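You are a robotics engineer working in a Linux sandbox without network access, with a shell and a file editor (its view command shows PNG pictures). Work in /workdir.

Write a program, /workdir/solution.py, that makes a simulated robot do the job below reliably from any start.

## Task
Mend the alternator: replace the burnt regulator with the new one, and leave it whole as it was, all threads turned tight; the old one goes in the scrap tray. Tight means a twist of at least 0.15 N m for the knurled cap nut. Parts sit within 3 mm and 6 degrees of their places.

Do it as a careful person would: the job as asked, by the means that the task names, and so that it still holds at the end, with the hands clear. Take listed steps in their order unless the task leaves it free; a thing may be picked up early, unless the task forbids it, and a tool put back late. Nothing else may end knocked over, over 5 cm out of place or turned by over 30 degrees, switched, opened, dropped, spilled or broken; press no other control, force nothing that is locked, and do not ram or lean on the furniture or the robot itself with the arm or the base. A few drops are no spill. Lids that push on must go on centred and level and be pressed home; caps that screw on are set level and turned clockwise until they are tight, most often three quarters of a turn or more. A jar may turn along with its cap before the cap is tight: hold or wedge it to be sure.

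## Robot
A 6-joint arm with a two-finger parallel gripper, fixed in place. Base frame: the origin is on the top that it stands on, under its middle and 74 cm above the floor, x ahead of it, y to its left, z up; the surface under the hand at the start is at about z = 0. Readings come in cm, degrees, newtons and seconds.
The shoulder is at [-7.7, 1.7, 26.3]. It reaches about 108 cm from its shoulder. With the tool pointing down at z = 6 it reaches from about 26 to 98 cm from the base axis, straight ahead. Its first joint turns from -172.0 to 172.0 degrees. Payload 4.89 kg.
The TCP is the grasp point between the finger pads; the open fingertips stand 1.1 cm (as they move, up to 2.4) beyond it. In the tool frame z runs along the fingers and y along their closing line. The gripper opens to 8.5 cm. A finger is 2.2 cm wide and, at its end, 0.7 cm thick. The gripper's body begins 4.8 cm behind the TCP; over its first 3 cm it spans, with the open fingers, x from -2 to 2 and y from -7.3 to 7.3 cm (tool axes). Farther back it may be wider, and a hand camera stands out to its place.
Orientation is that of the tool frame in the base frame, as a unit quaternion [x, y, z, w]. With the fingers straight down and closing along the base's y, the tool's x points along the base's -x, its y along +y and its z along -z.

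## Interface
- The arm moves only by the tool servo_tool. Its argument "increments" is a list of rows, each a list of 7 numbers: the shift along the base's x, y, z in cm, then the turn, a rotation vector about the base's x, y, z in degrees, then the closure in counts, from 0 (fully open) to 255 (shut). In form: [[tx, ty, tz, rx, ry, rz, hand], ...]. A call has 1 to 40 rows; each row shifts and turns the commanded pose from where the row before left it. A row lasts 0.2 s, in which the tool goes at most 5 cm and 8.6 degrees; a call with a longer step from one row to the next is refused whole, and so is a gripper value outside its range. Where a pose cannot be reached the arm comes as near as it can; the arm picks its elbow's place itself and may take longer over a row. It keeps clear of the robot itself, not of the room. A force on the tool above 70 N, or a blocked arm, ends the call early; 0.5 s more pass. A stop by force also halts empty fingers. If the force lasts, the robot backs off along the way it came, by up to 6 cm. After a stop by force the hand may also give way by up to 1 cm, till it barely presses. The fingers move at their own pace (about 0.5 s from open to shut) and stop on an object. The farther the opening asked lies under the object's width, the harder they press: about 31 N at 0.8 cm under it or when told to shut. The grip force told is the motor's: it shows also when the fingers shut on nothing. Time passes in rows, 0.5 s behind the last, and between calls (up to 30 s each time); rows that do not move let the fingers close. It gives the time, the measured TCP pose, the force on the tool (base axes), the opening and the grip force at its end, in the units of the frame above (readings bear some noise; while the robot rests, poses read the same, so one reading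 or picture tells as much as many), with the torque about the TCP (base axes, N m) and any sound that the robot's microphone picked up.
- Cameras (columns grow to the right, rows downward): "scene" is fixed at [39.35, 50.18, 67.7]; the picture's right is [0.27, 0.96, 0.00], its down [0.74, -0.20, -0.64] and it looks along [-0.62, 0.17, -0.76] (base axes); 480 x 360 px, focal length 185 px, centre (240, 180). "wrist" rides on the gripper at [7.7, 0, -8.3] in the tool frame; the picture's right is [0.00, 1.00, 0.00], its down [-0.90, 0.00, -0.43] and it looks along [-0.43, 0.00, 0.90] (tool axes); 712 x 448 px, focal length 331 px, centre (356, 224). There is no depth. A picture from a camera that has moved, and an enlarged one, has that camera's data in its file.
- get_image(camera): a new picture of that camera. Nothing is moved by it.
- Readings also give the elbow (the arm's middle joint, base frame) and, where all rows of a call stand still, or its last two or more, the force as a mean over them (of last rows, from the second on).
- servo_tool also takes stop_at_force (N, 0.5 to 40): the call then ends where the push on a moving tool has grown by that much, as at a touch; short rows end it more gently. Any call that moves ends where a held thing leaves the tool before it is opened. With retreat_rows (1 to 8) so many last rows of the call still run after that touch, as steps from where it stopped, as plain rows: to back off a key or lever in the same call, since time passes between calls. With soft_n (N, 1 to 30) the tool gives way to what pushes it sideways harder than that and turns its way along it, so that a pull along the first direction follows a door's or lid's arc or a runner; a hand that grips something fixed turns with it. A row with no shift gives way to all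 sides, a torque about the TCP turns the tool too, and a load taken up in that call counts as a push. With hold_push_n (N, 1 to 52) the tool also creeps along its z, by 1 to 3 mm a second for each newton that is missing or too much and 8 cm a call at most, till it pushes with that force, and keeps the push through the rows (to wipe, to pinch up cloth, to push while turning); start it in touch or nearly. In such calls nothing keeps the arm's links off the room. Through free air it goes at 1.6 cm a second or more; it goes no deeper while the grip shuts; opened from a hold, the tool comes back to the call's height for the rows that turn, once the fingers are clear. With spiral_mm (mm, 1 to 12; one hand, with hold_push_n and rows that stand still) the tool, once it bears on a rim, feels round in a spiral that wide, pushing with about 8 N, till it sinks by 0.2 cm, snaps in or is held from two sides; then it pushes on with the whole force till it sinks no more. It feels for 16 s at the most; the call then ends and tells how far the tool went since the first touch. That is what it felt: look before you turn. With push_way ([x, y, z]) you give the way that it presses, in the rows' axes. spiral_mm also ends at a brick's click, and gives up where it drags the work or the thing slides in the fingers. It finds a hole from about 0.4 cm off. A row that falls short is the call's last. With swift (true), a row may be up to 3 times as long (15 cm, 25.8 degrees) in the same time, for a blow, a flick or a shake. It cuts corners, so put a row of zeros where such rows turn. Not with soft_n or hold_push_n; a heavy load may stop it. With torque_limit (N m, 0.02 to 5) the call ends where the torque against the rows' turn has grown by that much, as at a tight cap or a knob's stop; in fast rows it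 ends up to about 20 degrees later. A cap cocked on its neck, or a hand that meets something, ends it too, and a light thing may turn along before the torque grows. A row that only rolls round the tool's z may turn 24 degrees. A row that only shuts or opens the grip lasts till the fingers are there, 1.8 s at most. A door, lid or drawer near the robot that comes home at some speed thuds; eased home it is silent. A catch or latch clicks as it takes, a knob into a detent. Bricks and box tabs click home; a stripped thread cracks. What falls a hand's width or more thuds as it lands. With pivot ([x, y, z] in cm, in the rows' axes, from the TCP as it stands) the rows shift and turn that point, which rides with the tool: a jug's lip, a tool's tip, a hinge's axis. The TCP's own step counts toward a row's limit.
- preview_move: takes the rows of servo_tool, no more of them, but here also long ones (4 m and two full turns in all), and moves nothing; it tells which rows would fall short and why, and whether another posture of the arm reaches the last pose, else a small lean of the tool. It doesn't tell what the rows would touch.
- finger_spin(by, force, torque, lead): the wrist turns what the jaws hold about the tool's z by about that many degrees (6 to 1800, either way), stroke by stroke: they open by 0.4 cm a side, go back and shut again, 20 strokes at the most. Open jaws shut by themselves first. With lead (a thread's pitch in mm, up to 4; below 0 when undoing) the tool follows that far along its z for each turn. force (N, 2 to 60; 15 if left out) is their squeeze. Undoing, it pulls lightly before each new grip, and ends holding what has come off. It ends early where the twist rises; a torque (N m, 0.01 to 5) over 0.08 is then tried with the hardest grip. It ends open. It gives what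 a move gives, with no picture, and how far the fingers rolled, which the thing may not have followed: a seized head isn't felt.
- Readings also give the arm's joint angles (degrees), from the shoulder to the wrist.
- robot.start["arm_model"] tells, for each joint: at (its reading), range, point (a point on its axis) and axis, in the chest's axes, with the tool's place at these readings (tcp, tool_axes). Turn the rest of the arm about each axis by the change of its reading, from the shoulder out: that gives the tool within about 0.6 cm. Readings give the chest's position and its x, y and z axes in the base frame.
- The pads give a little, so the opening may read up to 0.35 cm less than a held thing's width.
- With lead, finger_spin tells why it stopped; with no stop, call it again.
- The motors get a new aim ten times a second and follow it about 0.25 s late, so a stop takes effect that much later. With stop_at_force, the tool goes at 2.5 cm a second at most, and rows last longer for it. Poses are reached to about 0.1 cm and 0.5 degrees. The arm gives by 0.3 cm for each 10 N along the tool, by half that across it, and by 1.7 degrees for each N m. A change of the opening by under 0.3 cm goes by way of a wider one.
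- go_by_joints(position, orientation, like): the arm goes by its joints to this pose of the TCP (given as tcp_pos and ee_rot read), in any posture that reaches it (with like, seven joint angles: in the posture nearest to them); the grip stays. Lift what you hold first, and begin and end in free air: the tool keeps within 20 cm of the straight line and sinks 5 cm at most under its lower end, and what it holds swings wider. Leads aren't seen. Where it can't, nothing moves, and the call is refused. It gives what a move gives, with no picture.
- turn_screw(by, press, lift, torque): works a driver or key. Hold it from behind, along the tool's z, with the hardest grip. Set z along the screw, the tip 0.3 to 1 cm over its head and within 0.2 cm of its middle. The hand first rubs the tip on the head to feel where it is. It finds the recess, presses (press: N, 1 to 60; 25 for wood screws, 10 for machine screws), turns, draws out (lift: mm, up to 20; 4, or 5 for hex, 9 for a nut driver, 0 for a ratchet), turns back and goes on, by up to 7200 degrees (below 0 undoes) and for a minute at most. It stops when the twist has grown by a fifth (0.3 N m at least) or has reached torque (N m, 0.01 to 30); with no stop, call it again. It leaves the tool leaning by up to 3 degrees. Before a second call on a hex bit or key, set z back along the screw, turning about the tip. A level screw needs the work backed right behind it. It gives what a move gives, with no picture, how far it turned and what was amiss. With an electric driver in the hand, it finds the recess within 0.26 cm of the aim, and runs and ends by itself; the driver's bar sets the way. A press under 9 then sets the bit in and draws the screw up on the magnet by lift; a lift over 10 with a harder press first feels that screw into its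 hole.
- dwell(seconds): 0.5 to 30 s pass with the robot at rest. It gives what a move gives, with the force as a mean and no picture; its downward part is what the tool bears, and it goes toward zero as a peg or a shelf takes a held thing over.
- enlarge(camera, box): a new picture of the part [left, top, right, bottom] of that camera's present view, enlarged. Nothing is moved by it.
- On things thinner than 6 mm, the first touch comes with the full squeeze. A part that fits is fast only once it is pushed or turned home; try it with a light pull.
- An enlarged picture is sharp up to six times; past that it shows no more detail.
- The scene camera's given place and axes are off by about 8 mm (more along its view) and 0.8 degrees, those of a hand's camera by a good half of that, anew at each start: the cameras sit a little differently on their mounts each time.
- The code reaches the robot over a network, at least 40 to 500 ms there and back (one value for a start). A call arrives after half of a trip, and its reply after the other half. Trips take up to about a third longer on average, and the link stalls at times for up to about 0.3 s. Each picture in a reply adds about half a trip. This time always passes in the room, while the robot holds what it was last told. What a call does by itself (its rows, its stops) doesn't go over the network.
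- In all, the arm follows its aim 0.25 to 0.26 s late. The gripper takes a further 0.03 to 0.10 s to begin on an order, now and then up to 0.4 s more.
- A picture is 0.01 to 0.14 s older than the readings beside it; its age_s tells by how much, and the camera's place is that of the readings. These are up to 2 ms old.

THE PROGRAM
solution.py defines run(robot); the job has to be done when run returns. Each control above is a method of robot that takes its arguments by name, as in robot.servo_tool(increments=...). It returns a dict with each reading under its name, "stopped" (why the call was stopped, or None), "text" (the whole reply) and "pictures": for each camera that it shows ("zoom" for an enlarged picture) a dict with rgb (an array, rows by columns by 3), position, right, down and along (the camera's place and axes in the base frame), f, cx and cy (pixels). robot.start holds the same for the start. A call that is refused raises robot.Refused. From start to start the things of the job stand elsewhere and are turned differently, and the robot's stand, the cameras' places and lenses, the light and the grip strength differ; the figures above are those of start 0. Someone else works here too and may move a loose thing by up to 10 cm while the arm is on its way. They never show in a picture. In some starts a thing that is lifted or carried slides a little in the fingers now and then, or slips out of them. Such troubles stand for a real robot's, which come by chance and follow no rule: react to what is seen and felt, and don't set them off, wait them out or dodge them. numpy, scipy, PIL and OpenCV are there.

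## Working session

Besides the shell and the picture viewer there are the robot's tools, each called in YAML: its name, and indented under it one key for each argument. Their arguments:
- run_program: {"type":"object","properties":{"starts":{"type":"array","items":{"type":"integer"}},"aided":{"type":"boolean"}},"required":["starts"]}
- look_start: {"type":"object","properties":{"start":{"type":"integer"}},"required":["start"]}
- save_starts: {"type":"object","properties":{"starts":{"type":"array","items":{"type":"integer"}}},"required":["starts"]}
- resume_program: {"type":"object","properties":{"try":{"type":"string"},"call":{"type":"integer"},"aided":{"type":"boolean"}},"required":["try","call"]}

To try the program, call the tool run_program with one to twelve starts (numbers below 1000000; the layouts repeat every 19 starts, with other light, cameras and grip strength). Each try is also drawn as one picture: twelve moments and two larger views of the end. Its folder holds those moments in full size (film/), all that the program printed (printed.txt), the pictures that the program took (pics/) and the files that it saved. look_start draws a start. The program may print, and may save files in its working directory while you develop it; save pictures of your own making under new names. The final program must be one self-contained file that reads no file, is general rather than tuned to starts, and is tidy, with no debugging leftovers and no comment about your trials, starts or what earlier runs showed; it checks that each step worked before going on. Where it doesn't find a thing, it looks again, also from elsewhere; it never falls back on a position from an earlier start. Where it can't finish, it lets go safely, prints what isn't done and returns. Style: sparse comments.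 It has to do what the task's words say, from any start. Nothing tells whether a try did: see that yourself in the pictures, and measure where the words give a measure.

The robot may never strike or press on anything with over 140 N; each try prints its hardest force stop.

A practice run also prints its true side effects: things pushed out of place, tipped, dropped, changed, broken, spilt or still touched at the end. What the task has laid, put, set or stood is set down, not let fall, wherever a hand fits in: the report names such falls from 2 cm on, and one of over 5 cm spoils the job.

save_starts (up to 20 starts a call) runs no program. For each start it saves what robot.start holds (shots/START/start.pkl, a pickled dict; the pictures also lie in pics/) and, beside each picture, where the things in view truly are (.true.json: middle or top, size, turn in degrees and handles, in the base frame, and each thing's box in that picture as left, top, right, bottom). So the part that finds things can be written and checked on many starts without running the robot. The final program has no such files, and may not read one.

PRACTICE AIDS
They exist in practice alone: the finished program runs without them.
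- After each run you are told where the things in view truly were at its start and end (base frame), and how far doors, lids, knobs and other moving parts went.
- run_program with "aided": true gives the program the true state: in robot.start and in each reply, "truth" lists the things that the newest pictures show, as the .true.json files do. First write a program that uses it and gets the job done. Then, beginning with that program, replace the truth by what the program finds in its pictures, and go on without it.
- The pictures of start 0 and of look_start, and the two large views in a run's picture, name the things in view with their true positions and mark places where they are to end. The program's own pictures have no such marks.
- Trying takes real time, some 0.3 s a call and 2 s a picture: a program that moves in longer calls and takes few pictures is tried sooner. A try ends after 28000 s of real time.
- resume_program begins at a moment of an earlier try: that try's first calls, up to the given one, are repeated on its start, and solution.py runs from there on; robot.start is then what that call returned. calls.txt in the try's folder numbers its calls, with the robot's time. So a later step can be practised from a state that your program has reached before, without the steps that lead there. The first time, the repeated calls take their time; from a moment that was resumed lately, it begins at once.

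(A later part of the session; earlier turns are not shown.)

```bash
cd /workdir && cat src/p6.py
```

```text
# ---------------------------------------------------------------- the job

HIGH = 32.0
HOVER = 4.0
SPARE = 1.6
ALL_ROUND = np.arange(0, 360, 30)
PITCH = 1.0
SNUG, TIGHT = 0.16, (0.23, 0.2, 0.175)


class Job:
    def __init__(self, robot):
        self.arm = Arm(robot)
        self.eyes = Eyes(robot, self.arm)
        self.nuts = [Nut(), Nut()]
        self.cover, self.tray = Cover(), Tray()
        self.old = Regulator("burnt regulator", "brown", scorched=True)
        self.new = Regulator("new regulator", "blue", scorched=False)
        self.parts = self.nuts + [self.cover, self.tray, self.old, self.new]
        self.site = self.bench = None
        self.held = self.hold = self.grasp = None
        self.disturbed = set()
        self.blocked = []

    # ---- getting about

    def balls(self, T):
        balls = self.arm.balls(T, self.arm.opening)
        if self.held:
            balls = np.r_[balls, np.pad(apply(T @ self.hold, self.held.skin), ((0, 0), (0, 1)))]
        return balls

    def clear_height(self, T, margin=2.0):
        return min(T[2, 3] + self.bench.lift(self.balls(T), self.held, margin), HIGH + 4) if self.bench else HIGH

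    def travel(self, T):
        """Up, across above everything on the way, and down to T, by feel where room is short."""
        arm = self.arm
        T = arm.roomy(T)
        steps = 2 + int(max(gap(arm.aim, T) / 2, abs(arm.roll(T) - arm.roll(arm.aim)) / 10, tilt_of(inv(T) @ arm.aim) / 8))
        path = arm.arc(arm.aim, T, np.linspace(0, 1, steps))
        height = max(map(self.clear_height, path))
        path = [raised(P, height - P[2, 3]) for P in path]
        above = raised(T, self.clear_height(T, margin=1.5) - T[2, 3])
        freely, by_feel = {"step": 1.6 if self.held else 3}, {"step": 0.45, "stop_at_force": 6}
        across = by_feel if self.bench and not all(map(self.bench.is_under, path)) else freely
        for leg, how in ((path[:1], freely), (path, across), ([path[-1], above], freely), ([T], by_feel)):
            start = arm.aim
            if not np.allclose(leg[-1], start, atol=0.03) and not arm.follow(leg, **how):
                self.blocked.append(T)
                arm.move(blend(arm.aim, start, 2 / (2 + gap(arm.aim, start))), 1.5)
                raise NoWay("the arm was stopped on its way")

    def easiest(self, options, poses, part, opening, extra=lambda option: 0):
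        """The option whose poses of the tool are in reach and leave the hand the most room."""
        arm = self.arm

        def cost(option):
            rolls = np.array([arm.roll(T) for T in [arm.aim] + poses(option)])
            crowding = sum(self.bench.crowding(arm.balls(T, opening), part) for T in poses(option))
            return crowding + abs(np.diff(rolls)).sum() / 300 + ((rolls[1:] / ROLL_LIMIT) ** 6).sum() + extra(option)

        for option in sorted((o for o in options if all(map(arm.in_range, poses(o)))), key=cost)[:30]:
            if arm.reaches(*poses(option)):
                return option
        raise NoWay(f"the arm has no way to where the {part.name} is or goes")

    # ---- looking

    def glimpses(self):
        """Where the alternator may be: as the scene camera shows it, else as the hand's does, turning on the spot."""
        start = raised(self.arm.aim, HIGH - self.arm.aim[2, 3])
        yield from nut_pairs(self.eyes.scene(), 2)[:3] + nut_pairs(self.eyes.look(), 2)[:3]
        for roll in range(-150, 180, 60):
            self.travel(self.arm.rolled(start, roll))
            yield from nut_pairs(self.eyes.look(), 2)[:2] + nut_pairs(self.eyes.scene(), 2)[:2]

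    def survey(self):
        arm, eyes = self.arm, self.eyes
        for glimpse in self.glimpses():
            above = arm.rolled(pointing_down(*glimpse[:2, 3], HIGH, 0), 0)
            if not arm.reaches(above):
                continue
            self.travel(above)
            for site in nut_pairs(eyes.look(balance=True), 1.2)[:2]:
                try:
                    return self.study(site)
                except Trouble as trouble:
                    print(trouble)
                    self.bench = None
        raise Trouble("the alternator was not found")

    def study(self, site):
        """Views the alternator from all sides: for its pose, the camera's mount and the room about it."""
        arm, eyes = self.arm, self.eyes
        views = []

        def look_down(T, height, roll):
            self.travel(arm.rolled(pointing_down(*T[:2, 3], height, 0), roll))
            views.append(eyes.look())

        for roll in (-135, -45, 45, 135):
            look_down(site, HIGH, roll)
        site = eyes.calibrate(views, site, self.nuts[0].outlines, NUT_SEATS)
        self.bench = Bench(site, views, self.parts)
        for roll, seat in zip((170, 90, 0, -90), NUT_SEATS * 2):
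            look_down(site @ seat, 20, roll)
        site = eyes.calibrate(views, site, self.nuts[0].outlines, NUT_SEATS)
        self.site = max(site, site @ turn(180 * Z), key=lambda T: sum(self.cover.agreement([v], T @ COVER_SEAT) for v in views))
        self.bench = Bench(self.site, views, self.parts)
        for part, seat in zip(self.nuts + [self.cover, self.old], NUT_SEATS + [COVER_SEAT, REGULATOR_SEAT]):
            part.pose = self.site @ seat
        for part in (self.new, self.tray):
            any(self.sight(part, view) for view in views[:4])

    def off_axis(self, point):
        return norm((point - self.site[:3, 3])[:2])

    def top(self):
        return COVER_TOP if self.is_at(self.cover, COVER_SEAT, play=1) else BODY_TOP

    def floor(self, view, pixel):
        """The height of what a small thing at this pixel would lie on."""
        if self.off_axis(view.at_height(pixel, self.top() + 1)) < BODY_RADIUS:
            return self.top()
        point = view.at_height(pixel, 1.5)
        if self.in_tray(point):
            return TRAY_FLOOR
        return PLATE_TOP if abs(apply(inv(self.site), point)[:2]).max() < PLATE_HALF else 0

    def in_tray(self, points):
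        return self.tray.pose is not None and (abs(apply(inv(self.tray.pose), points)) < [5.9, 4.9, 5]).all()

    def is_at(self, part, seat, play=0.25):
        return gap(self.site @ seat, part.pose) < play and part.angle(self.site @ seat, part.pose) < 4

    def stud_under(self, part):
        """The seat of the stud that this part is on, if it is a nut on one."""
        for seat in NUT_SEATS:
            off = inv(self.site @ seat) @ part.pose
            if part.round and norm(off[:2, 3]) < 0.6 and abs(off[2, 3]) < 1.2 and tilt_of(off) < 10:
                return seat
        return None

    def unclaimed(self, part, points):
        """Which of these points are clear of the other parts that might be taken for this one."""
        others = [other.centre for other in self.nuts + [self.old] if other is not part and isinstance(part, SmallPart)]
        return cdist(np.atleast_2d(points), np.reshape(others, (-1, 3))).min(1, initial=99) > 1.7

    def note(self, part, T, views):
        """Takes T for the part's pose. For a nut on a stud only the height is open."""
        if T is None:
            return False
        part.pose = T
        if self.stud_under(part) is not None:
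            seat = self.site @ self.stud_under(part)
            on_thread = part.confirm(views, [seat, raised(seat, THREAD_START - COVER_TOP)], ON_THREAD)
            part.pose = T if on_thread is None else on_thread
        return True

    def sight(self, part, view):
        """Notes where this view shows the part, lying as it did or upright. Tells whether it does."""
        T = None if part.pose is None else part.confirm([view], [part.pose])
        if T is None and part is self.cover:
            T = part.confirm([view], [self.site @ COVER_SEAT])
        if T is None or gap(T, part.pose) > 0.3:
            found = [U for U in part.sightings(view, self.floor) if self.unclaimed(part, apply(U, part.middle))]
            T = min(found, key=lambda U: gap(U, self.site if part.pose is None else part.pose), default=T)
        return self.note(part, T, [view])

    def face(self, part, point, height, yaws=ALL_ROUND, slant=17, earlier=()):
        """Brings the camera to where nothing hides this point, away from where the earlier views were taken."""
        def hindrance(T):
            eye = (T @ self.eyes.mount)[:3, 3]
            sight = np.linspace([*point, min(part.radius, 2)], [*eye, 0], 10)[2:]
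            sameness = sum(max(1 - between(eye - point, view.eye - point) / 45, 0) ** 2 for view in earlier)
            return self.bench.crowding(sight, part, margin=2) + 20 * sameness + T[2, 3] / 5

        poses = [self.eyes.aim_at(point, yaw, z, slant) for yaw in yaws for z in np.arange(height, HIGH + 1, 9)]
        poses = [self.arm.roomy(raised(T, self.clear_height(T) - T[2, 3])) for T in poses if self.bench.is_under(T)]
        self.travel(self.easiest(poses, lambda T: [T], part, self.arm.opening, hindrance))

    def look_at(self, points):
        view = self.eyes.look(points)
        if points[:, 2].mean() < BODY_BOTTOM:
            view.hide(apply(self.site, np.r_[ring(BODY_RADIUS, BODY_BOTTOM), ring(BODY_RADIUS, self.top())]))
            for lug in LUGS:
                view.hide(apply(self.site, np.r_[lug, lug - Z]))
        return view

    def look_for(self, part):
        """Looks from where the hand is: closely at the part's last place, then all round."""
        return (part.pose is not None and self.sight(part, self.look_at(part.surroundings(part.pose)))
                or self.sight(part, self.eyes.look()))

    def examine(self, part, point):
        """Views a place from three sides, to see whether the part lies there and how."""
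        views = []
        self.arm.grip(FULL_OPENING)
        with suppress(NoWay):
            while len(views) < 3:
                self.face(part, point, point[2] + 6 + 1.3 * part.radius, slant=30, earlier=views)
                views.append(self.look_at(point + ring(part.radius + 3, 0)))
        space = point + np.mgrid[-6:6:0.2, -6:6:0.2, -3:6:0.2].reshape(3, -1).T
        return len(views) > 1 and self.note(part, part.solve(views, space[self.unclaimed(part, space)]), views)

    def lookouts(self, part):
        """Where to look, from what height and at which yaws: at the part's last place, then over the whole bench."""
        far = [(point, HIGH, bearing(point - self.site[:3, 3]) + np.array([180, 150, 210, 120, 240]))
               for point in apply(self.site, np.r_[ring(18, 0, n=6), ring(36, 0, n=8)])]
        if part.pose is None:
            return far
        last, yaw = part.centre, bearing(-self.arm.aim[:3, 0])
        close = (last, last[2] + 5 + 1.6 * part.radius, yaw + ALL_ROUND)
        near = [(last, HIGH - 4, yaw + turned + np.array([0, -30, 30])) for turned in (120, 240, 0)]
        return [close] + near + sorted(far, key=lambda lookout: norm(lookout[0] - last))

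    def locate(self, part):
        examined = []
        for point, height, yaws in self.lookouts(part):
            try:
                self.face(part, point, height, yaws)
            except NoWay:
                continue
            if self.look_for(part):
                if part in self.disturbed:
                    self.examine(part, part.centre)
                return
            for trace in [] if part.pose is None else part.traces(self.eyes.look(), self.floor):
                fresh = all(norm(trace - other) > 3 for other in examined)
                if fresh and norm((trace - part.centre)[:2]) < 30 and self.unclaimed(part, trace):
                    examined.append(trace)
                    if self.examine(part, trace):
                        return
        raise Trouble(f"the {part.name} is nowhere to be seen")

    # ---- handling

    def choose_grasp(self, part, pose, seat=None):
        """A grasp that also suits the part's seat or, where the part lies awkwardly, a makeshift one."""
        def poses(grasp):
            fitted = seat is not None and not grasp.flaw
            return [pose @ grasp.tool] + ([self.site @ seat @ grasp.tool] if fitted else [])

        def free(grasp):
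            T, opening = pose @ grasp.tool, grasp.width + SPARE
            return stays_above(T, grasp.width) and not self.bench.blocks(self.arm.balls(T, opening), part)

        def untried(grasp):
            T = backed(pose @ grasp.tool, HOVER)
            return all(gap(T, other) > 1.5 or norm(rotvec_of(inv(other) @ T)) > 25 for other in self.blocked)

        def best(grasps):
            return self.easiest([grasp for grasp in grasps if free(grasp) and untried(grasp)], poses, part,
                                grasps[0].width + SPARE, lambda grasp: grasp.flaw)

        try:
            return best(part.grasps)
        except NoWay:
            return best(part.pinches)

    def reach_for(self, part, seat=None):
        """Brings the open fingers round the part."""
        arm, hidden = self.arm, False
        for _ in range(5):
            planned = part.pose
            self.grasp = grasp = self.choose_grasp(part, planned, seat)
            arm.grip(grasp.width + SPARE)
            self.travel(backed(planned @ grasp.tool, HOVER))
            if not self.look_for(part) and not hidden:
                self.locate(part)
                hidden = norm(apply(planned, part.middle) - part.centre) < 0.3
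            elif gap(planned, part.pose) < 0.6 and norm(rotvec_of(inv(planned) @ part.pose)) < 10:
                T = part.pose @ grasp.tool
                arm.settle(backed(T, 2.6))
                if arm.feel(T, 6, step=0.35) and gap(arm.pose, T) > 0.25:
                    self.blocked.append(backed(T, HOVER))
                    raise Trouble(f"the fingers met something on their way to the {part.name}")
                return
        raise Trouble(f"the {part.name} does not stay where it was seen")

    def pick(self, part, seat=None):
        arm = self.arm
        self.reach_for(part, seat)
        hold = inv(arm.pose) @ part.pose
        if self.stud_under(part) is None:
            arm.grip(0)
        else:
            self.unscrew()
        if abs(arm.opening - self.grasp.width) > 0.45:
            raise Trouble(f"the fingers did not get hold of the {part.name}")
        self.held, self.hold = part, shift(0, -(hold @ self.grasp.tool)[1, 3], 0) @ hold
        self.check_hold(slid=False)
        if arm.feel(backed(arm.aim, 5 if part is self.cover else 3.5), 25, step=0.45):
            arm.feel(part.pose @ inv(self.hold), 8)
            self.release(part.pose)
            raise Trouble(f"the {part.name} does not come free")
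        self.blocked.clear()

    def check_hold(self, slid=True):
        """Sees how the part sits in the fingers."""
        part, tool = self.held, self.arm.pose
        view = self.eyes.look(part.surroundings(tool @ self.hold))
        pivot = tool @ shift(0, 0, 1.6)
        twist = 8 * (part is self.cover and not self.grasp.flaw) + 0.3 * (not part.round)
        fits = [fit_edges([view], part.outlines, tool @ self.hold, np.array(slack), pivot)
                for slack in [(0.2, 0.05, 0.005, 0.05, 0.1, twist), (0.3, 0.05, 0.2, 0.3, 5, twist)][:1 + slid]]
        T, support = fits[0]
        if gap(T, tool @ self.hold) > 0.06 or support < fits[-1][1] - 0.05:
            T, support = fits[-1]
        if support > 0.45:
            self.hold = inv(tool) @ T
        elif slid and not self.grasp.flaw:
            raise Trouble(f"the {part.name} does not sit in the fingers as it should")

    def carry(self, goals, height):
        """Takes the held part to this height over the easiest of the goals, and gives that goal."""
        goal = self.easiest(goals, lambda T: [T @ inv(self.hold)], self.held, self.grasp.width + SPARE)
        self.travel(raised(goal, height) @ inv(self.hold))
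        self.check_hold()
        return goal

    def lower(self, goal, force, step=0.12):
        """Lets the held part down till it bears. Tells how far above the goal that is."""
        T = goal @ inv(self.hold)
        self.arm.feel(raised(T, -0.45), force, step)
        return (self.arm.pose - T)[2, 3]

    def release(self, T):
        self.disturbed.discard(self.held)
        self.held.pose, self.held = T, None
        self.arm.grip(self.grasp.width + SPARE)
        self.arm.move(backed(self.arm.aim, 3), 1.5)

    def set_down(self, goals):
        part, goal = self.held, self.carry(goals, 3.5)
        self.arm.move(raised(goal, 3.5) @ inv(self.hold))
        if self.arm.feel(raised(goal, 0.7) @ inv(self.hold), 5, step=0.4) or self.lower(goal, 4) > 0.5:
            self.bench.mark(self.arm.pose @ self.hold, part.radius)
            raise Trouble(f"the {part.name} met something before it was down")
        self.release(goal)

    def laid(self, place):
        """Poses of the held part resting at this place, as nearly upright as the grasp allows."""
        rest = self.held.resting(np.eye(4), self.grasp.up)
        rest = shift(*-apply(rest, self.held.middle)[:2], 0) @ rest
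        return [place @ turn(yaw * Z) @ rest for yaw in ALL_ROUND]

    def park(self):
        """Sets the held part on the bare bench. One that is not yet upright must lie so that it can be righted."""
        def helps(T):
            with suppress(NoWay):
                return self.grasp.flaw < REGRASP or self.choose_grasp(part, T).flaw < self.grasp.flaw - REGRASP / 2

        part = self.held
        spots = self.bench.free_spots(part, apply(self.arm.pose @ self.hold, part.middle))
        spots.sort(key=lambda spot: norm(spot[:2] - self.arm.foot) < 40 + part.radius / 2)
        for spot in spots[:80:4]:
            with suppress(NoWay):
                return self.set_down(list(filter(helps, self.laid(shift(*spot)))))
        raise Trouble(f"there is no free place for the {part.name}")

    def scrap(self):
        self.locate(self.tray)
        self.set_down([T for x in (0, -1, 1) for T in self.laid(self.tray.pose @ shift(x, 0, TRAY_FLOOR))])

    def make_room(self, part):
        """Moves away the loose parts that lie close beside this one."""
        for other in self.nuts + [self.cover, self.new]:
            apart = cdist(apply(other.pose, other.skin), apply(part.pose, part.skin)).min()
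            if other is not part and apart < 2.5 and max(part.centre[2], other.centre[2]) < 2.5:
                self.locate(other)
                try:
                    self.pick(other)
                except NoWay:
                    continue
                self.park()
                self.locate(part)

    def insert(self, seat, height):
        """Sets the held part onto its pins or studs, feeling round if it stands on top of them."""
        arm, part = self.arm, self.held
        if self.grasp.flaw:
            return self.park()
        goal = self.carry([self.site @ seat @ turn(yaw * Z) for yaw in (ALL_ROUND if part.round else [0])], height)
        for x, y, _ in np.r_[np.zeros((2, 3)), ring(0.09, 0, n=6), ring(0.18, 0, n=10)]:
            tried = shift(x, y, 0) @ goal
            arm.settle(raised(tried, height) @ inv(self.hold))
            for force in (5, 12):
                left = self.lower(tried, force, step=0.15)
                if left < (0.17 if part.round else 0.3):
                    return self.release(goal)
            height = left + 0.5
            arm.move(raised(arm.aim, 0.6))
            self.check_hold()
        raise Trouble(f"the {part.name} does not go onto its seat")

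    def unscrew(self):
        arm = self.arm
        for _ in range(8):
            why = arm.spin(by=-1800, lead=-PITCH, force=30)
            if "come off" in why:
                return
            if "nothing" in why:
                break
            if why:
                arm.grip(self.grasp.width + 1)
                arm.move(arm.rolled(arm.aim, 20))
                arm.grip(0)
                arm.move(arm.rolled(arm.aim, -20))
        raise Trouble("a cap nut did not come off")

    def screw_on(self, nut, seat):
        """Runs the nut down its stud, then nips it with the most twist that the fingers can give."""
        arm = self.arm
        self.reach_for(nut)
        if self.stud_under(nut) is not seat:
            raise Trouble("a cap nut has left its stud")
        nut.pose = self.site @ seat
        home = nut.pose @ self.grasp.tool
        for _ in range(8):
            if arm.spin(by=1800, lead=PITCH, force=35, torque=SNUG) or arm.pose[2, 3] < home[2, 3] - 0.1:
                arm.grip(self.grasp.width + 1)
                arm.settle(arm.rolled(home, arm.roll(arm.aim)))
                if any("rose to the torque" in arm.spin(by=60, force=60, torque=twist) for twist in TIGHT):
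                    return self.disturbed.discard(nut)
        raise Trouble("a cap nut did not turn tight")

    def back_off(self):
        """Frees the hand after a step that went wrong."""
        arm = self.arm
        if self.held and arm.opening > EMPTY:
            with suppress(Trouble):
                return self.park()
        if self.held:
            with suppress(Dropped):
                if arm.opening > EMPTY:
                    arm.feel(raised(arm.aim, -arm.aim[2, 3]), 4, step=0.3)
            T = arm.pose @ self.hold
            height = BODY_TOP if self.off_axis(T[:3, 3]) < BODY_RADIUS + 1 else 0
            self.held.pose, self.held = flat(*T[:2, 3], height, bearing(T[:3, 0])), None
        arm.grip(min(arm.opening + 1, FULL_OPENING))
        arm.move(backed(arm.aim, 3), 1.5)

    # ---- the steps

    def persist(self, part, done, act):
        """Acts till the part is seen as it should be. One that fell or was knocked is set down anew."""
        for _ in range(16):
            self.locate(part)
            if part not in self.disturbed and done():
                return
            try:
                act()
            except Trouble as trouble:
                print(f"{trouble}; looking again")
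                self.disturbed |= {part, self.held or part}
                self.back_off()
        raise Trouble(f"the {part.name} could not be brought to its place")

    def bring(self, part, deliver, seat=None):
        if part in self.disturbed and part is not self.cover:
            self.make_room(part)
        self.pick(part, seat)
        deliver()

    def take_off(self, part):
        self.persist(part, lambda: part.centre[2] < 4 and tilt_of(part.pose) < 5, lambda: self.bring(part, self.park))

    def scrap_old(self):
        def done():
            if self.old.centre[2] > 4:
                return False
            self.locate(self.tray)
            return self.in_tray(apply(self.old.pose, self.old.hull))

        self.persist(self.old, done, lambda: self.bring(self.old, self.scrap))

    def fit(self, part, seat, height):
        self.persist(part, lambda: self.is_at(part, seat), lambda: self.bring(part, lambda: self.insert(seat, height), seat))

    def fasten(self, nut, seat):
        def act():
            nonlocal tight
            if self.stud_under(nut) is seat:
                self.screw_on(nut, seat)
                tight = True
            else:
                self.bring(nut, lambda: self.insert(raised(seat, THREAD_START - COVER_TOP), 1.5))
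                tight = False

        tight = False
        self.persist(nut, lambda: tight and self.is_at(nut, seat), act)

    def stand_clear(self):
        self.arm.move(raised(self.arm.aim, max(HIGH - self.arm.aim[2, 3], 0)))

    def find_things(self):
        self.survey()
        for part in (self.new, self.tray):
            if part.pose is None:
                self.locate(part)
            self.bench.clear(part.pose, part.radius + 2)

    def steps(self):
        return [("finding the things", self.find_things),
                ("taking off the cap nuts", lambda: [self.take_off(nut) for nut in self.nuts]),
                ("taking off the cover", lambda: self.take_off(self.cover)),
                ("putting the burnt regulator in the scrap tray", self.scrap_old),
                ("fitting the new regulator", lambda: self.fit(self.new, REGULATOR_SEAT, 3)),
                ("fitting the cover", lambda: self.fit(self.cover, COVER_SEAT, 5)),
                ("tightening the cap nuts", lambda: [self.fasten(*pair) for pair in zip(self.nuts, NUT_SEATS)]),
                ("checking the scrap tray", self.scrap_old)]


def run(robot):
    job = Job(robot)
    steps = job.steps()
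    try:
        while steps:
            steps[0][1]()
            print("done:", steps.pop(0)[0])
    except (Trouble, robot.Refused) as trouble:
        print(f"stopped: {trouble}\nnot done: {', '.join(name for name, _ in steps)}")
        with suppress(Trouble, robot.Refused):
            job.back_off()
    with suppress(Trouble, robot.Refused):
        job.stand_clear()
```

```bash
cd /workdir && cat src/p3.py src/p5.py
```

```text
# ---------------------------------------------------------------- pictures

BENCH_TINT = np.array([0.82, 1.0, 0.81], np.float32)


def camera_pose(picture):
    T = shift(*picture["position"])
    T[:3, :3] = Rotation.from_matrix(np.c_[picture["right"], picture["down"], picture["along"]]).as_matrix()
    return T


def white_balance(picture):
    """Gains that give the bench's paint its own tint, whatever the camera's cast."""
    rgb = picture["rgb"].reshape(-1, 3).astype(np.float32)
    tint = rgb / np.maximum(rgb[:, 1:2], 1)
    green = (rgb[:, 1] > 40) & (tint[:, [0, 2]].max(1) < 0.96) & (tint.min(1) > 0.6)
    return BENCH_TINT / np.median(tint[green], axis=0) if green.mean() > 0.02 else np.ones(3, np.float32)


def fill(image, pixels, value=1):
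    hull = cv2.convexHull(np.round(np.clip(pixels, -1e4, 1e4) * 16).astype(np.int32))
    cv2.fillConvexPoly(image, hull, value, shift=4)


class View:
    def __init__(self, picture, pose, gains, tool=None, opening=None):
        self.pose, self.tool, self.opening = pose, tool, opening
        self.f = picture["f"]
        self.centre = np.array([picture["cx"], picture["cy"]]) - 0.5
        rgb = cv2.GaussianBlur(picture["rgb"].astype(np.float32), (0, 0), 0.7) * gains
        self.r, self.g, self.b = cv2.split(rgb)
        self.size = np.array(self.r.shape[::-1])
        self.masks = {}

    @property
    def eye(self):
        return self.pose[:3, 3]

    def project(self, points):
        q = (points - self.eye) @ self.pose[:3, :3]
        return q[..., :2] / np.maximum(q[..., 2:], 0.1) * self.f + self.centre

    def scale(self, point):
        """Pixels to a cm at this point."""
        return self.f / max((point - self.eye) @ self.pose[:3, 2], 1)

    def ray(self, pixel):
        return unit(self.pose[:3, :3] @ np.r_[(pixel - self.centre) / self.f, 1])

    def at_height(self, pixel, z):
        ray = self.ray(pixel)
        return self.eye + ray * (z - self.eye[2]) / min(ray[2], -1e-3)

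    def sample(self, image, pixels):
        at = [pixels[..., 1], pixels[..., 0]]
        return ndimage.map_coordinates(np.asarray(image, np.float32), at, order=1)

    def share(self, image, points):
        """The mean of an image over those of the points that are in sight."""
        pixels = self.project(points)
        return self.sample(image * self.open, pixels).sum() / max(self.sample(self.open, pixels).sum(), 1)

    def in_sight(self, points):
        return self.sample(self.open, self.project(points)).mean()

    @cached_property
    def open(self):
        """The pixels that the hand does not cover."""
        hand = np.zeros(self.r.shape, np.uint8)
        if self.tool is not None:
            for box in hand_boxes(self.opening):
                fill(hand, self.project(apply(self.tool, box)))
            hand = cv2.dilate(hand, np.ones((3, 3), np.uint8), iterations=round(self.f / 110))
        return hand == 0

    def hide(self, points):
        hidden = np.zeros(self.r.shape, np.uint8)
        fill(hidden, self.project(points))
        self.open = self.open & (hidden == 0)

    def level(self, name):
        """An image that is higher inside a thing of this colour than around it."""
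        r, g, b = self.r, self.g, self.b
        return {"red": lambda: r - np.maximum(g, b), "blue": lambda: b - (r + g) / 2, "yellow": lambda: g - b,
                "brown": lambda: 2 * (r - g) - abs(g - b), "grey": lambda: 2 * (r - g),
                "white": lambda: r, "dark": lambda: -(r + g + b) / 3}[name]()

    def mask(self, name):
        if name not in self.masks:
            r, g, b = self.r, self.g, self.b
            rules = {
                "red": lambda: (r > 1.45 * np.maximum(g, b)) & (r - g > 22) & (abs(g - b) < 0.3 * (r - g)),
                "reddish": lambda: (r > 1.35 * g) & (r - g > 18) & (g - b < 0.9 * (r - g)) & (b - g < 0.3 * (r - g)),
                "blue": lambda: (b > 1.4 * r) & (b > 1.15 * g) & (b - r > 15),
                "brown": lambda: (r > 1.21 * g) & (r < 1.75 * g) & (r - g > 5) & (g > b - 2) & (g - b < r - g),
                "yellow": lambda: (r > 1.1 * g) & (g > 1.5 * b) & (r < 1.7 * g) & (r > 40),
                "bench": lambda: (r < 0.94 * g) & (b < 0.93 * g) & (r > 0.68 * g) & (b > 0.66 * g) & (g > 28),
                "grey": lambda: (r > 0.93 * g) & (r < 1.25 * g + 3) & (b > 0.72 * g - 3) & (b < 1.3 * g + 3)}
            self.masks[name] = rules[name]() & self.open
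        return self.masks[name]

    def blobs(self, colour, bridge=1):
        """The outlines of the patches of this colour, each with its middle and area."""
        mask = cv2.morphologyEx(self.mask(colour).astype(np.uint8), cv2.MORPH_OPEN, np.ones((2, 2), np.uint8), anchor=(0, 0))
        mask &= self.mask(colour)
        labels, _ = ndimage.label(cv2.dilate(mask, np.ones((3, 3), np.uint8), iterations=bridge))
        found = []
        for n, box in enumerate(ndimage.find_objects(labels), 1):
            rows, columns = np.nonzero((labels[box] == n) & self.mask(colour)[box])
            if len(rows) >= 10:
                hull = cv2.convexHull(np.c_[columns + box[1].start, rows + box[0].start].astype(np.float32))
                m = cv2.moments(hull)
                if m["m00"] > 0:
                    area = m["m00"] + cv2.arcLength(hull, True) / 2
                    found.append((hull[:, 0], np.array([m["m10"], m["m01"]]) / m["m00"], area))
        return found

    def true_area(self, area, point):
        """The cross-section of a thing at this point that covers so many pixels."""
        return area / self.scale(point) ** 2 * (unit(point - self.eye) @ self.pose[:3, 2])


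class Outline:
    """A convex piece of a part: a solid, or a mark that shows from the side it faces."""

    def __init__(self, points, colour, facing=None, weight=1.0):
        self.points, self.colour, self.facing, self.weight = points, colour, facing, weight

    def shows(self, view, T, least=0.25):
        if self.facing is None:
            return True
        return unit(view.eye - apply(T, self.points.mean(0))) @ T[:3, :3] @ self.facing > least

    def rim(self, view, T):
        """Points spread round the outline as this view has it, and their outward normals in the picture."""
        pixels = view.project(apply(T, self.points))
        order = cv2.convexHull(pixels.astype(np.float32), returnPoints=False)[:, 0]
        order = np.r_[order, order[0]]
        sides = np.diff(pixels[order], axis=0)
        marks = np.r_[0, np.cumsum(norm(sides, axis=1))]
        count = int(np.clip(marks[-1] / 3, 16, 200))
        at = (np.arange(count) + 0.5) / count * marks[-1]
        points = np.stack([np.interp(at, marks, self.points[order, k]) for k in range(3)], 1)
        along = unit(sides[np.searchsorted(marks, at) - 1])
        return points, along[:, ::-1] * [1, -1]


def match_edges(view, outlines, T, reach):
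    """Seeks each outline's edge within reach. Gives model points, normals, edge pixels and weights."""
    span = max(reach * view.scale(T[:3, 3]), 2.5)
    offsets = np.arange(-np.ceil(span) - 1, np.ceil(span) + 1.1, 0.5)
    solids = {o: cv2.convexHull(view.project(apply(T, o.points)).astype(np.float32))
              for o in outlines if o.facing is None}
    matches = []
    for outline in outlines:
        if not outline.weight or not outline.shows(view, T):
            continue
        points, normals = outline.rim(view, T)
        pixels = view.project(apply(T, points))
        keep = view.sample(view.open, pixels) > 0.99
        for other, hull in solids.items():
            if outline in solids and other is not outline:
                keep &= [cv2.pointPolygonTest(hull, p, True) < -1 for p in pixels.tolist()]
        points, normals, pixels = points[keep], normals[keep], pixels[keep]
        lines = pixels[:, None] + offsets[:, None] * normals[:, None]
        profile, clear = view.sample(view.level(outline.colour), lines), view.sample(view.open, lines) > 0.99
        fall = (profile[:, :-2] - profile[:, 2:]) * (clear[:, :-2] & clear[:, 2:])
        best = 1 + np.argmax((fall * np.exp(-0.5 * (offsets[1:-1] / span) ** 2))[:, 1:-1], axis=1)
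        before, peak, after = (fall[np.arange(len(best)), best + k] for k in (-1, 0, 1))
        fine = np.clip(0.25 * (after - before) / np.maximum(2 * peak - before - after, 1e-3), -0.5, 0.5)
        edges = pixels + (offsets[best + 1] + fine)[:, None] * normals
        matches.append((points, normals, edges, outline.weight * np.clip(peak / 3 - 0.4, 0, 1)))
    return [np.concatenate(column) for column in zip(*matches)]


def edge_misses(view, T, match):
    """How far the edges lie from the model, in units of what is normal for a good fit."""
    points, normals, edges, _ = match
    return ((view.project(apply(T, points)) - edges) * normals).sum(1) / (0.3 + 0.02 * view.scale(T[:3, 3]))


def softened(misses):
    return np.sign(misses) * np.sqrt(np.log1p(misses ** 2))


def fit_edges(views, outlines, T, slack, pivot=None, reach=0.5):
    """Refines a pose. slack tells how far it may be off, along and about the pivot's axes.
    Gives the pose and the share of the outline that was found where it belongs."""
    pivot = shift(*T[:3, 3]) if pivot is None else pivot
    rest = inv(pivot) @ T

    def posed(x):
        return pivot @ nudge(x * slack) @ rest

    def cost(x):
        return np.concatenate([x * 2] + [softened(edge_misses(v, posed(x), m) / blur) * m[3] * np.sqrt(blur)
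                                         for v, m in zip(views, matches)])

    x = np.zeros(6)
    for span in np.geomspace(reach, 0.08, 4):
        blur = max(1, span / 0.1)
        matches = [match_edges(v, outlines, posed(x), span) for v in views]
        x = least_squares(cost, x, max_nfev=15).x
    good = np.concatenate([(abs(edge_misses(v, posed(x), m)) < 2.2) & (m[3] > 0.2) for v, m in zip(views, matches)])
    return posed(x), good.sum() / max(len(good), 25)


class Eyes:
    def __init__(self, robot, arm):
        self.robot, self.arm = robot, arm
        first = robot.start["pictures"]
        self.mount = inv(arm.pose) @ camera_pose(first["wrist"])
        self.gains = {name: white_balance(first[name]) for name in ("scene", "wrist")}
        self.plain = {name: View(first[name], camera_pose(first[name]), self.gains[name]) for name in self.gains}

    def picture(self, camera, pose, points):
        """A picture, enlarged about these points if there are any."""
        if points is not None:
            plain = self.plain[camera]
            plain.pose = pose
            pixels = plain.project(points)
            half = np.clip((np.ptp(pixels, axis=0) / plain.size).max(), 0.25, 1) * plain.size / 2
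            middle = np.clip((pixels.min(0) + pixels.max(0)) / 2, half, plain.size - half)
            if half[0] < 0.45 * plain.size[0]:
                box = np.round(np.r_[middle - half, middle + half]).astype(int).tolist()
                return self.robot.enlarge(camera=camera, box=box)["pictures"]["zoom"]
        return self.robot.get_image(camera=camera)["pictures"][camera]

    def scene(self, points=None):
        pose = self.plain["scene"].pose
        return View(self.picture("scene", pose, points), pose, self.gains["scene"])

    def look(self, points=None, balance=False):
        tool = self.arm.pose
        picture = self.picture("wrist", tool @ self.mount, points)
        if balance:
            self.gains["wrist"] = white_balance(picture)
        return View(picture, tool @ self.mount, self.gains["wrist"], tool, self.arm.opening)

    def aim_at(self, point, yaw, height, slant):
        """A pose of the tool, pointing down, from which the camera sees this point at such a slant."""
        T = pointing_down(0, 0, height, yaw)
        camera = T @ self.mount
        sight = np.r_[np.tan(np.radians(slant)) * heading(yaw), -1]
        spot = camera[:3, 3] + sight * (point[2] - camera[2, 3]) / sight[2]
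        return shift(*(point - spot)[:2], 0) @ T

    def calibrate(self, views, site, outlines, places):
        """Finds the camera's true place on the hand together with the pose of a fixed site,
        from views of things that stand at known places of that site."""
        mount = self.mount

        def posed(x):
            self.mount = mount @ nudge(x[:6])
            for view in views:
                view.pose = view.tool @ self.mount
            return site @ flat(x[6], x[7], 0, x[8])

        def rough(x):
            T = posed(x)
            return np.concatenate([x[:6] * 2] + [view.project(apply(T @ place, middle)) - pixel
                                                 for view, place, pixel in sightings])

        def fine(x):
            T = posed(x)
            return np.concatenate([x[:6] * 4] + [softened(edge_misses(view, T @ place, m) / 2) * m[3]
                                                 for (view, place, _), m in zip(sightings, matches)])

        points = outlines[0].points
        middle = (points.min(0) + points.max(0)) / 2
        sightings = []
        for view, place in product(views, places):
            point = apply(site @ place, middle)
            if view.in_sight(apply(site @ place, points * [1.6, 1.6, 1])) > 0.97:
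                sightings += [(view, place, pixel) for _, pixel, area in view.blobs(outlines[0].colour)
                              if norm(view.at_height(pixel, point[2]) - point) < 3.5 and 2.8 < view.true_area(area, point) < 7.5]
        if len(sightings) < 7:
            raise Trouble("the cap nuts were not seen from enough sides")
        x = least_squares(rough, np.zeros(9), loss="soft_l1", f_scale=2).x
        for reach in (0.4, 0.2):
            T = posed(x)
            matches = [match_edges(view, outlines, T @ place, reach) for view, place, _ in sightings]
            x = least_squares(fine, x, max_nfev=20).x
        T = posed(x)
        misses = np.concatenate([edge_misses(view, T @ place, m) for (view, place, _), m in zip(sightings, matches)])
        if np.median(abs(misses)) > 1.5:
            self.mount = mount
            raise Trouble("the views of the cap nuts do not agree")
        return T

def nut_pairs(view, tolerance):
    """Frames of the alternator as pairs of red patches suggest them, the likeliest first."""
    spots = [(view.at_height(pixel, COVER_TOP + 0.8), area) for _, pixel, area in view.blobs("red")]
    spots = [point for point, area in spots if 2 < view.true_area(area, point) < 9]
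    pairs = []
    for a, b in combinations(spots, 2):
        site = flat(*(a + b)[:2] / 2, 0, bearing(b - a))
        miss = abs(norm(b - a) - np.ptp(STUDS))
        cover = view.share(view.mask("grey") & (view.g < 130), apply(site, ring(2.2, COVER_TOP)))
        plate = view.share(view.mask("yellow"), apply(site, np.r_[ring(6.7, 0.5), corners((-6, 6), (-6, 6), [0.5] * 9)]))
        if miss < tolerance and cover > 0.4:
            pairs.append((miss - cover - 5 * min(plate, 0.2), site))
    return [site for _, site in sorted(pairs, key=lambda pair: pair[0])]


# ---------------------------------------------------------------- the bench

TALLEST = 28.0


def offsets(balls, columns, margin):
    """For each ball and each column about them: how far it is to the side, and how far the ball is above it."""
    reach = balls[:, 3:] + margin
    low, high = (balls[:, :2] - reach).min(0), (balls[:, :2] + reach).max(0)
    columns = columns[((columns[:, :2] > low) & (columns[:, :2] < high)).all(1)]
    return cdist(balls[:, :2], columns[:, :2]), balls[:, 2:3] - columns[:, 2]


def room_round(balls, columns, margin):
    aside, above = offsets(balls, columns, margin)
    return np.hypot(aside, np.maximum(above, 0)).min(1, initial=99) - balls[:, 3]


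class Bench:
    """What is in the hand's way, as columns: rows of x, y and top. What was never seen counts as tall."""

    def __init__(self, site, views, parts):
        self.site, self.parts = site, parts
        axis = np.arange(-60, 61)
        self.clutter = apply(site, corners(axis, axis, [TALLEST]))
        for view in views:
            self.carve(view)
        bare = self.clutter[:, 2] == 0
        solid = ndimage.binary_opening(bare.reshape(len(axis), -1), iterations=2)
        self.edges = ConvexHull(np.r_[self.clutter[solid.ravel()], apply(site, ring(16, 0))][:, :2]).equations
        self.clutter = self.clutter[~bare]
        self.clear(site, 11.5)
        axis = np.linspace(-PLATE_HALF, PLATE_HALF, 21)
        plate, body = corners(axis, axis, [PLATE_TOP - 0.1]), corners(axis, axis, [BODY_TOP])
        stand = [plate, ring(3, BODY_BOTTOM)] + LUGS
        body = [body[norm(body[:, :2], axis=1) < BODY_RADIUS], ring(BODY_RADIUS, BODY_TOP)]
        posts = [ring(0.5, 15, (x, 0), 8) for x in STUDS] + [ring(0.5, 15.5, TUBE, 8), ring(0.5, 13.6, n=8)]
        self.alternator = apply(site, np.concatenate(stand + body + posts))

    def carve(self, view):
        """Takes away all through which this view shows the bare bench. Chips in the paint count as bare."""
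        labels, _ = ndimage.label(~view.mask("bench"))
        bare = view.mask("bench") | (np.bincount(labels.ravel()) < (2.5 * view.f / view.eye[2]) ** 2)[labels]
        for z in np.arange(0, min(TALLEST, view.eye[2] - 5), 1.5):
            higher = np.flatnonzero(self.clutter[:, 2] > z)
            points = np.c_[self.clutter[higher, :2], np.full(len(higher), z)]
            self.clutter[higher[view.sample(bare, view.project(points)) > 0.99], 2] = z

    def clear(self, T, radius):
        self.clutter = self.clutter[norm(self.clutter[:, :2] - T[:2, 3], axis=1) > radius]

    def mark(self, T, radius):
        self.clutter = np.r_[self.clutter, ring(radius, T[2, 3], T[:2, 3], 24)]

    def known(self, but):
        parts = [apply(part.pose, part.skin) for part in self.parts if part.pose is not None and part is not but]
        return np.concatenate([self.alternator] + parts)

    def columns(self, but):
        return np.r_[self.clutter, self.known(but)]

    def blocks(self, balls, but):
        """Whether these balls meet a known thing. There is room under the alternator's body."""
        known = self.known(but)
        high, low = balls[balls[:, 2] + balls[:, 3] > BODY_BOTTOM], known[known[:, 2] < BODY_TOP - 1]
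        return room_round(high, known, 0).min() < 0 or room_round(balls, low, 0).min() < 0

    def is_under(self, tool):
        """Whether the bench is under the whole hand. There may be a wall at its edge."""
        hand = apply(tool, np.r_[ring(7, 0, n=8), ring(7, -28, n=8), ring(3, -9, (8, 0), 8)])
        return (hand[:, :2] @ self.edges[:, :2].T + self.edges[:, 2]).max() < 0

    def crowding(self, balls, but, margin=3.0):
        room = room_round(balls, self.columns(but), margin)
        return (np.maximum(1 - room / margin, 0) ** 2).sum() + 10 * np.maximum(-room, 0).sum()

    def lift(self, balls, but, margin=2.0):
        """How far these balls must rise to be clear of everything."""
        aside, above = offsets(balls, self.columns(but), margin)
        depth = (balls[:, 3:] + margin) ** 2 - aside ** 2
        over_bench = (margin + balls[:, 3] - balls[:, 2]).max(initial=0)
        return (np.sqrt(depth[depth > 0]) - above[depth > 0]).max(initial=over_bench)

    def free_spots(self, part, start):
        """Bare places for a part, with room for the hand and not far from start, the best first."""
        spots = apply(self.site, np.concatenate([ring(r, 0, n=36) for r in range(12, 32, 2)]))
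        room = cKDTree(self.columns(part)[:, :2]).query(spots[:, :2])[0] - part.radius
        walls = cKDTree(self.clutter[self.clutter[:, 2] > 8, :2]).query(spots[:, :2])[0]
        merit = np.minimum(room, 6) + 0.5 * np.minimum(walls, 14) - 0.15 * norm((spots - start)[:, :2], axis=1)
        return [spots[i] for i in np.argsort(-merit) if room[i] > 1.5]
```

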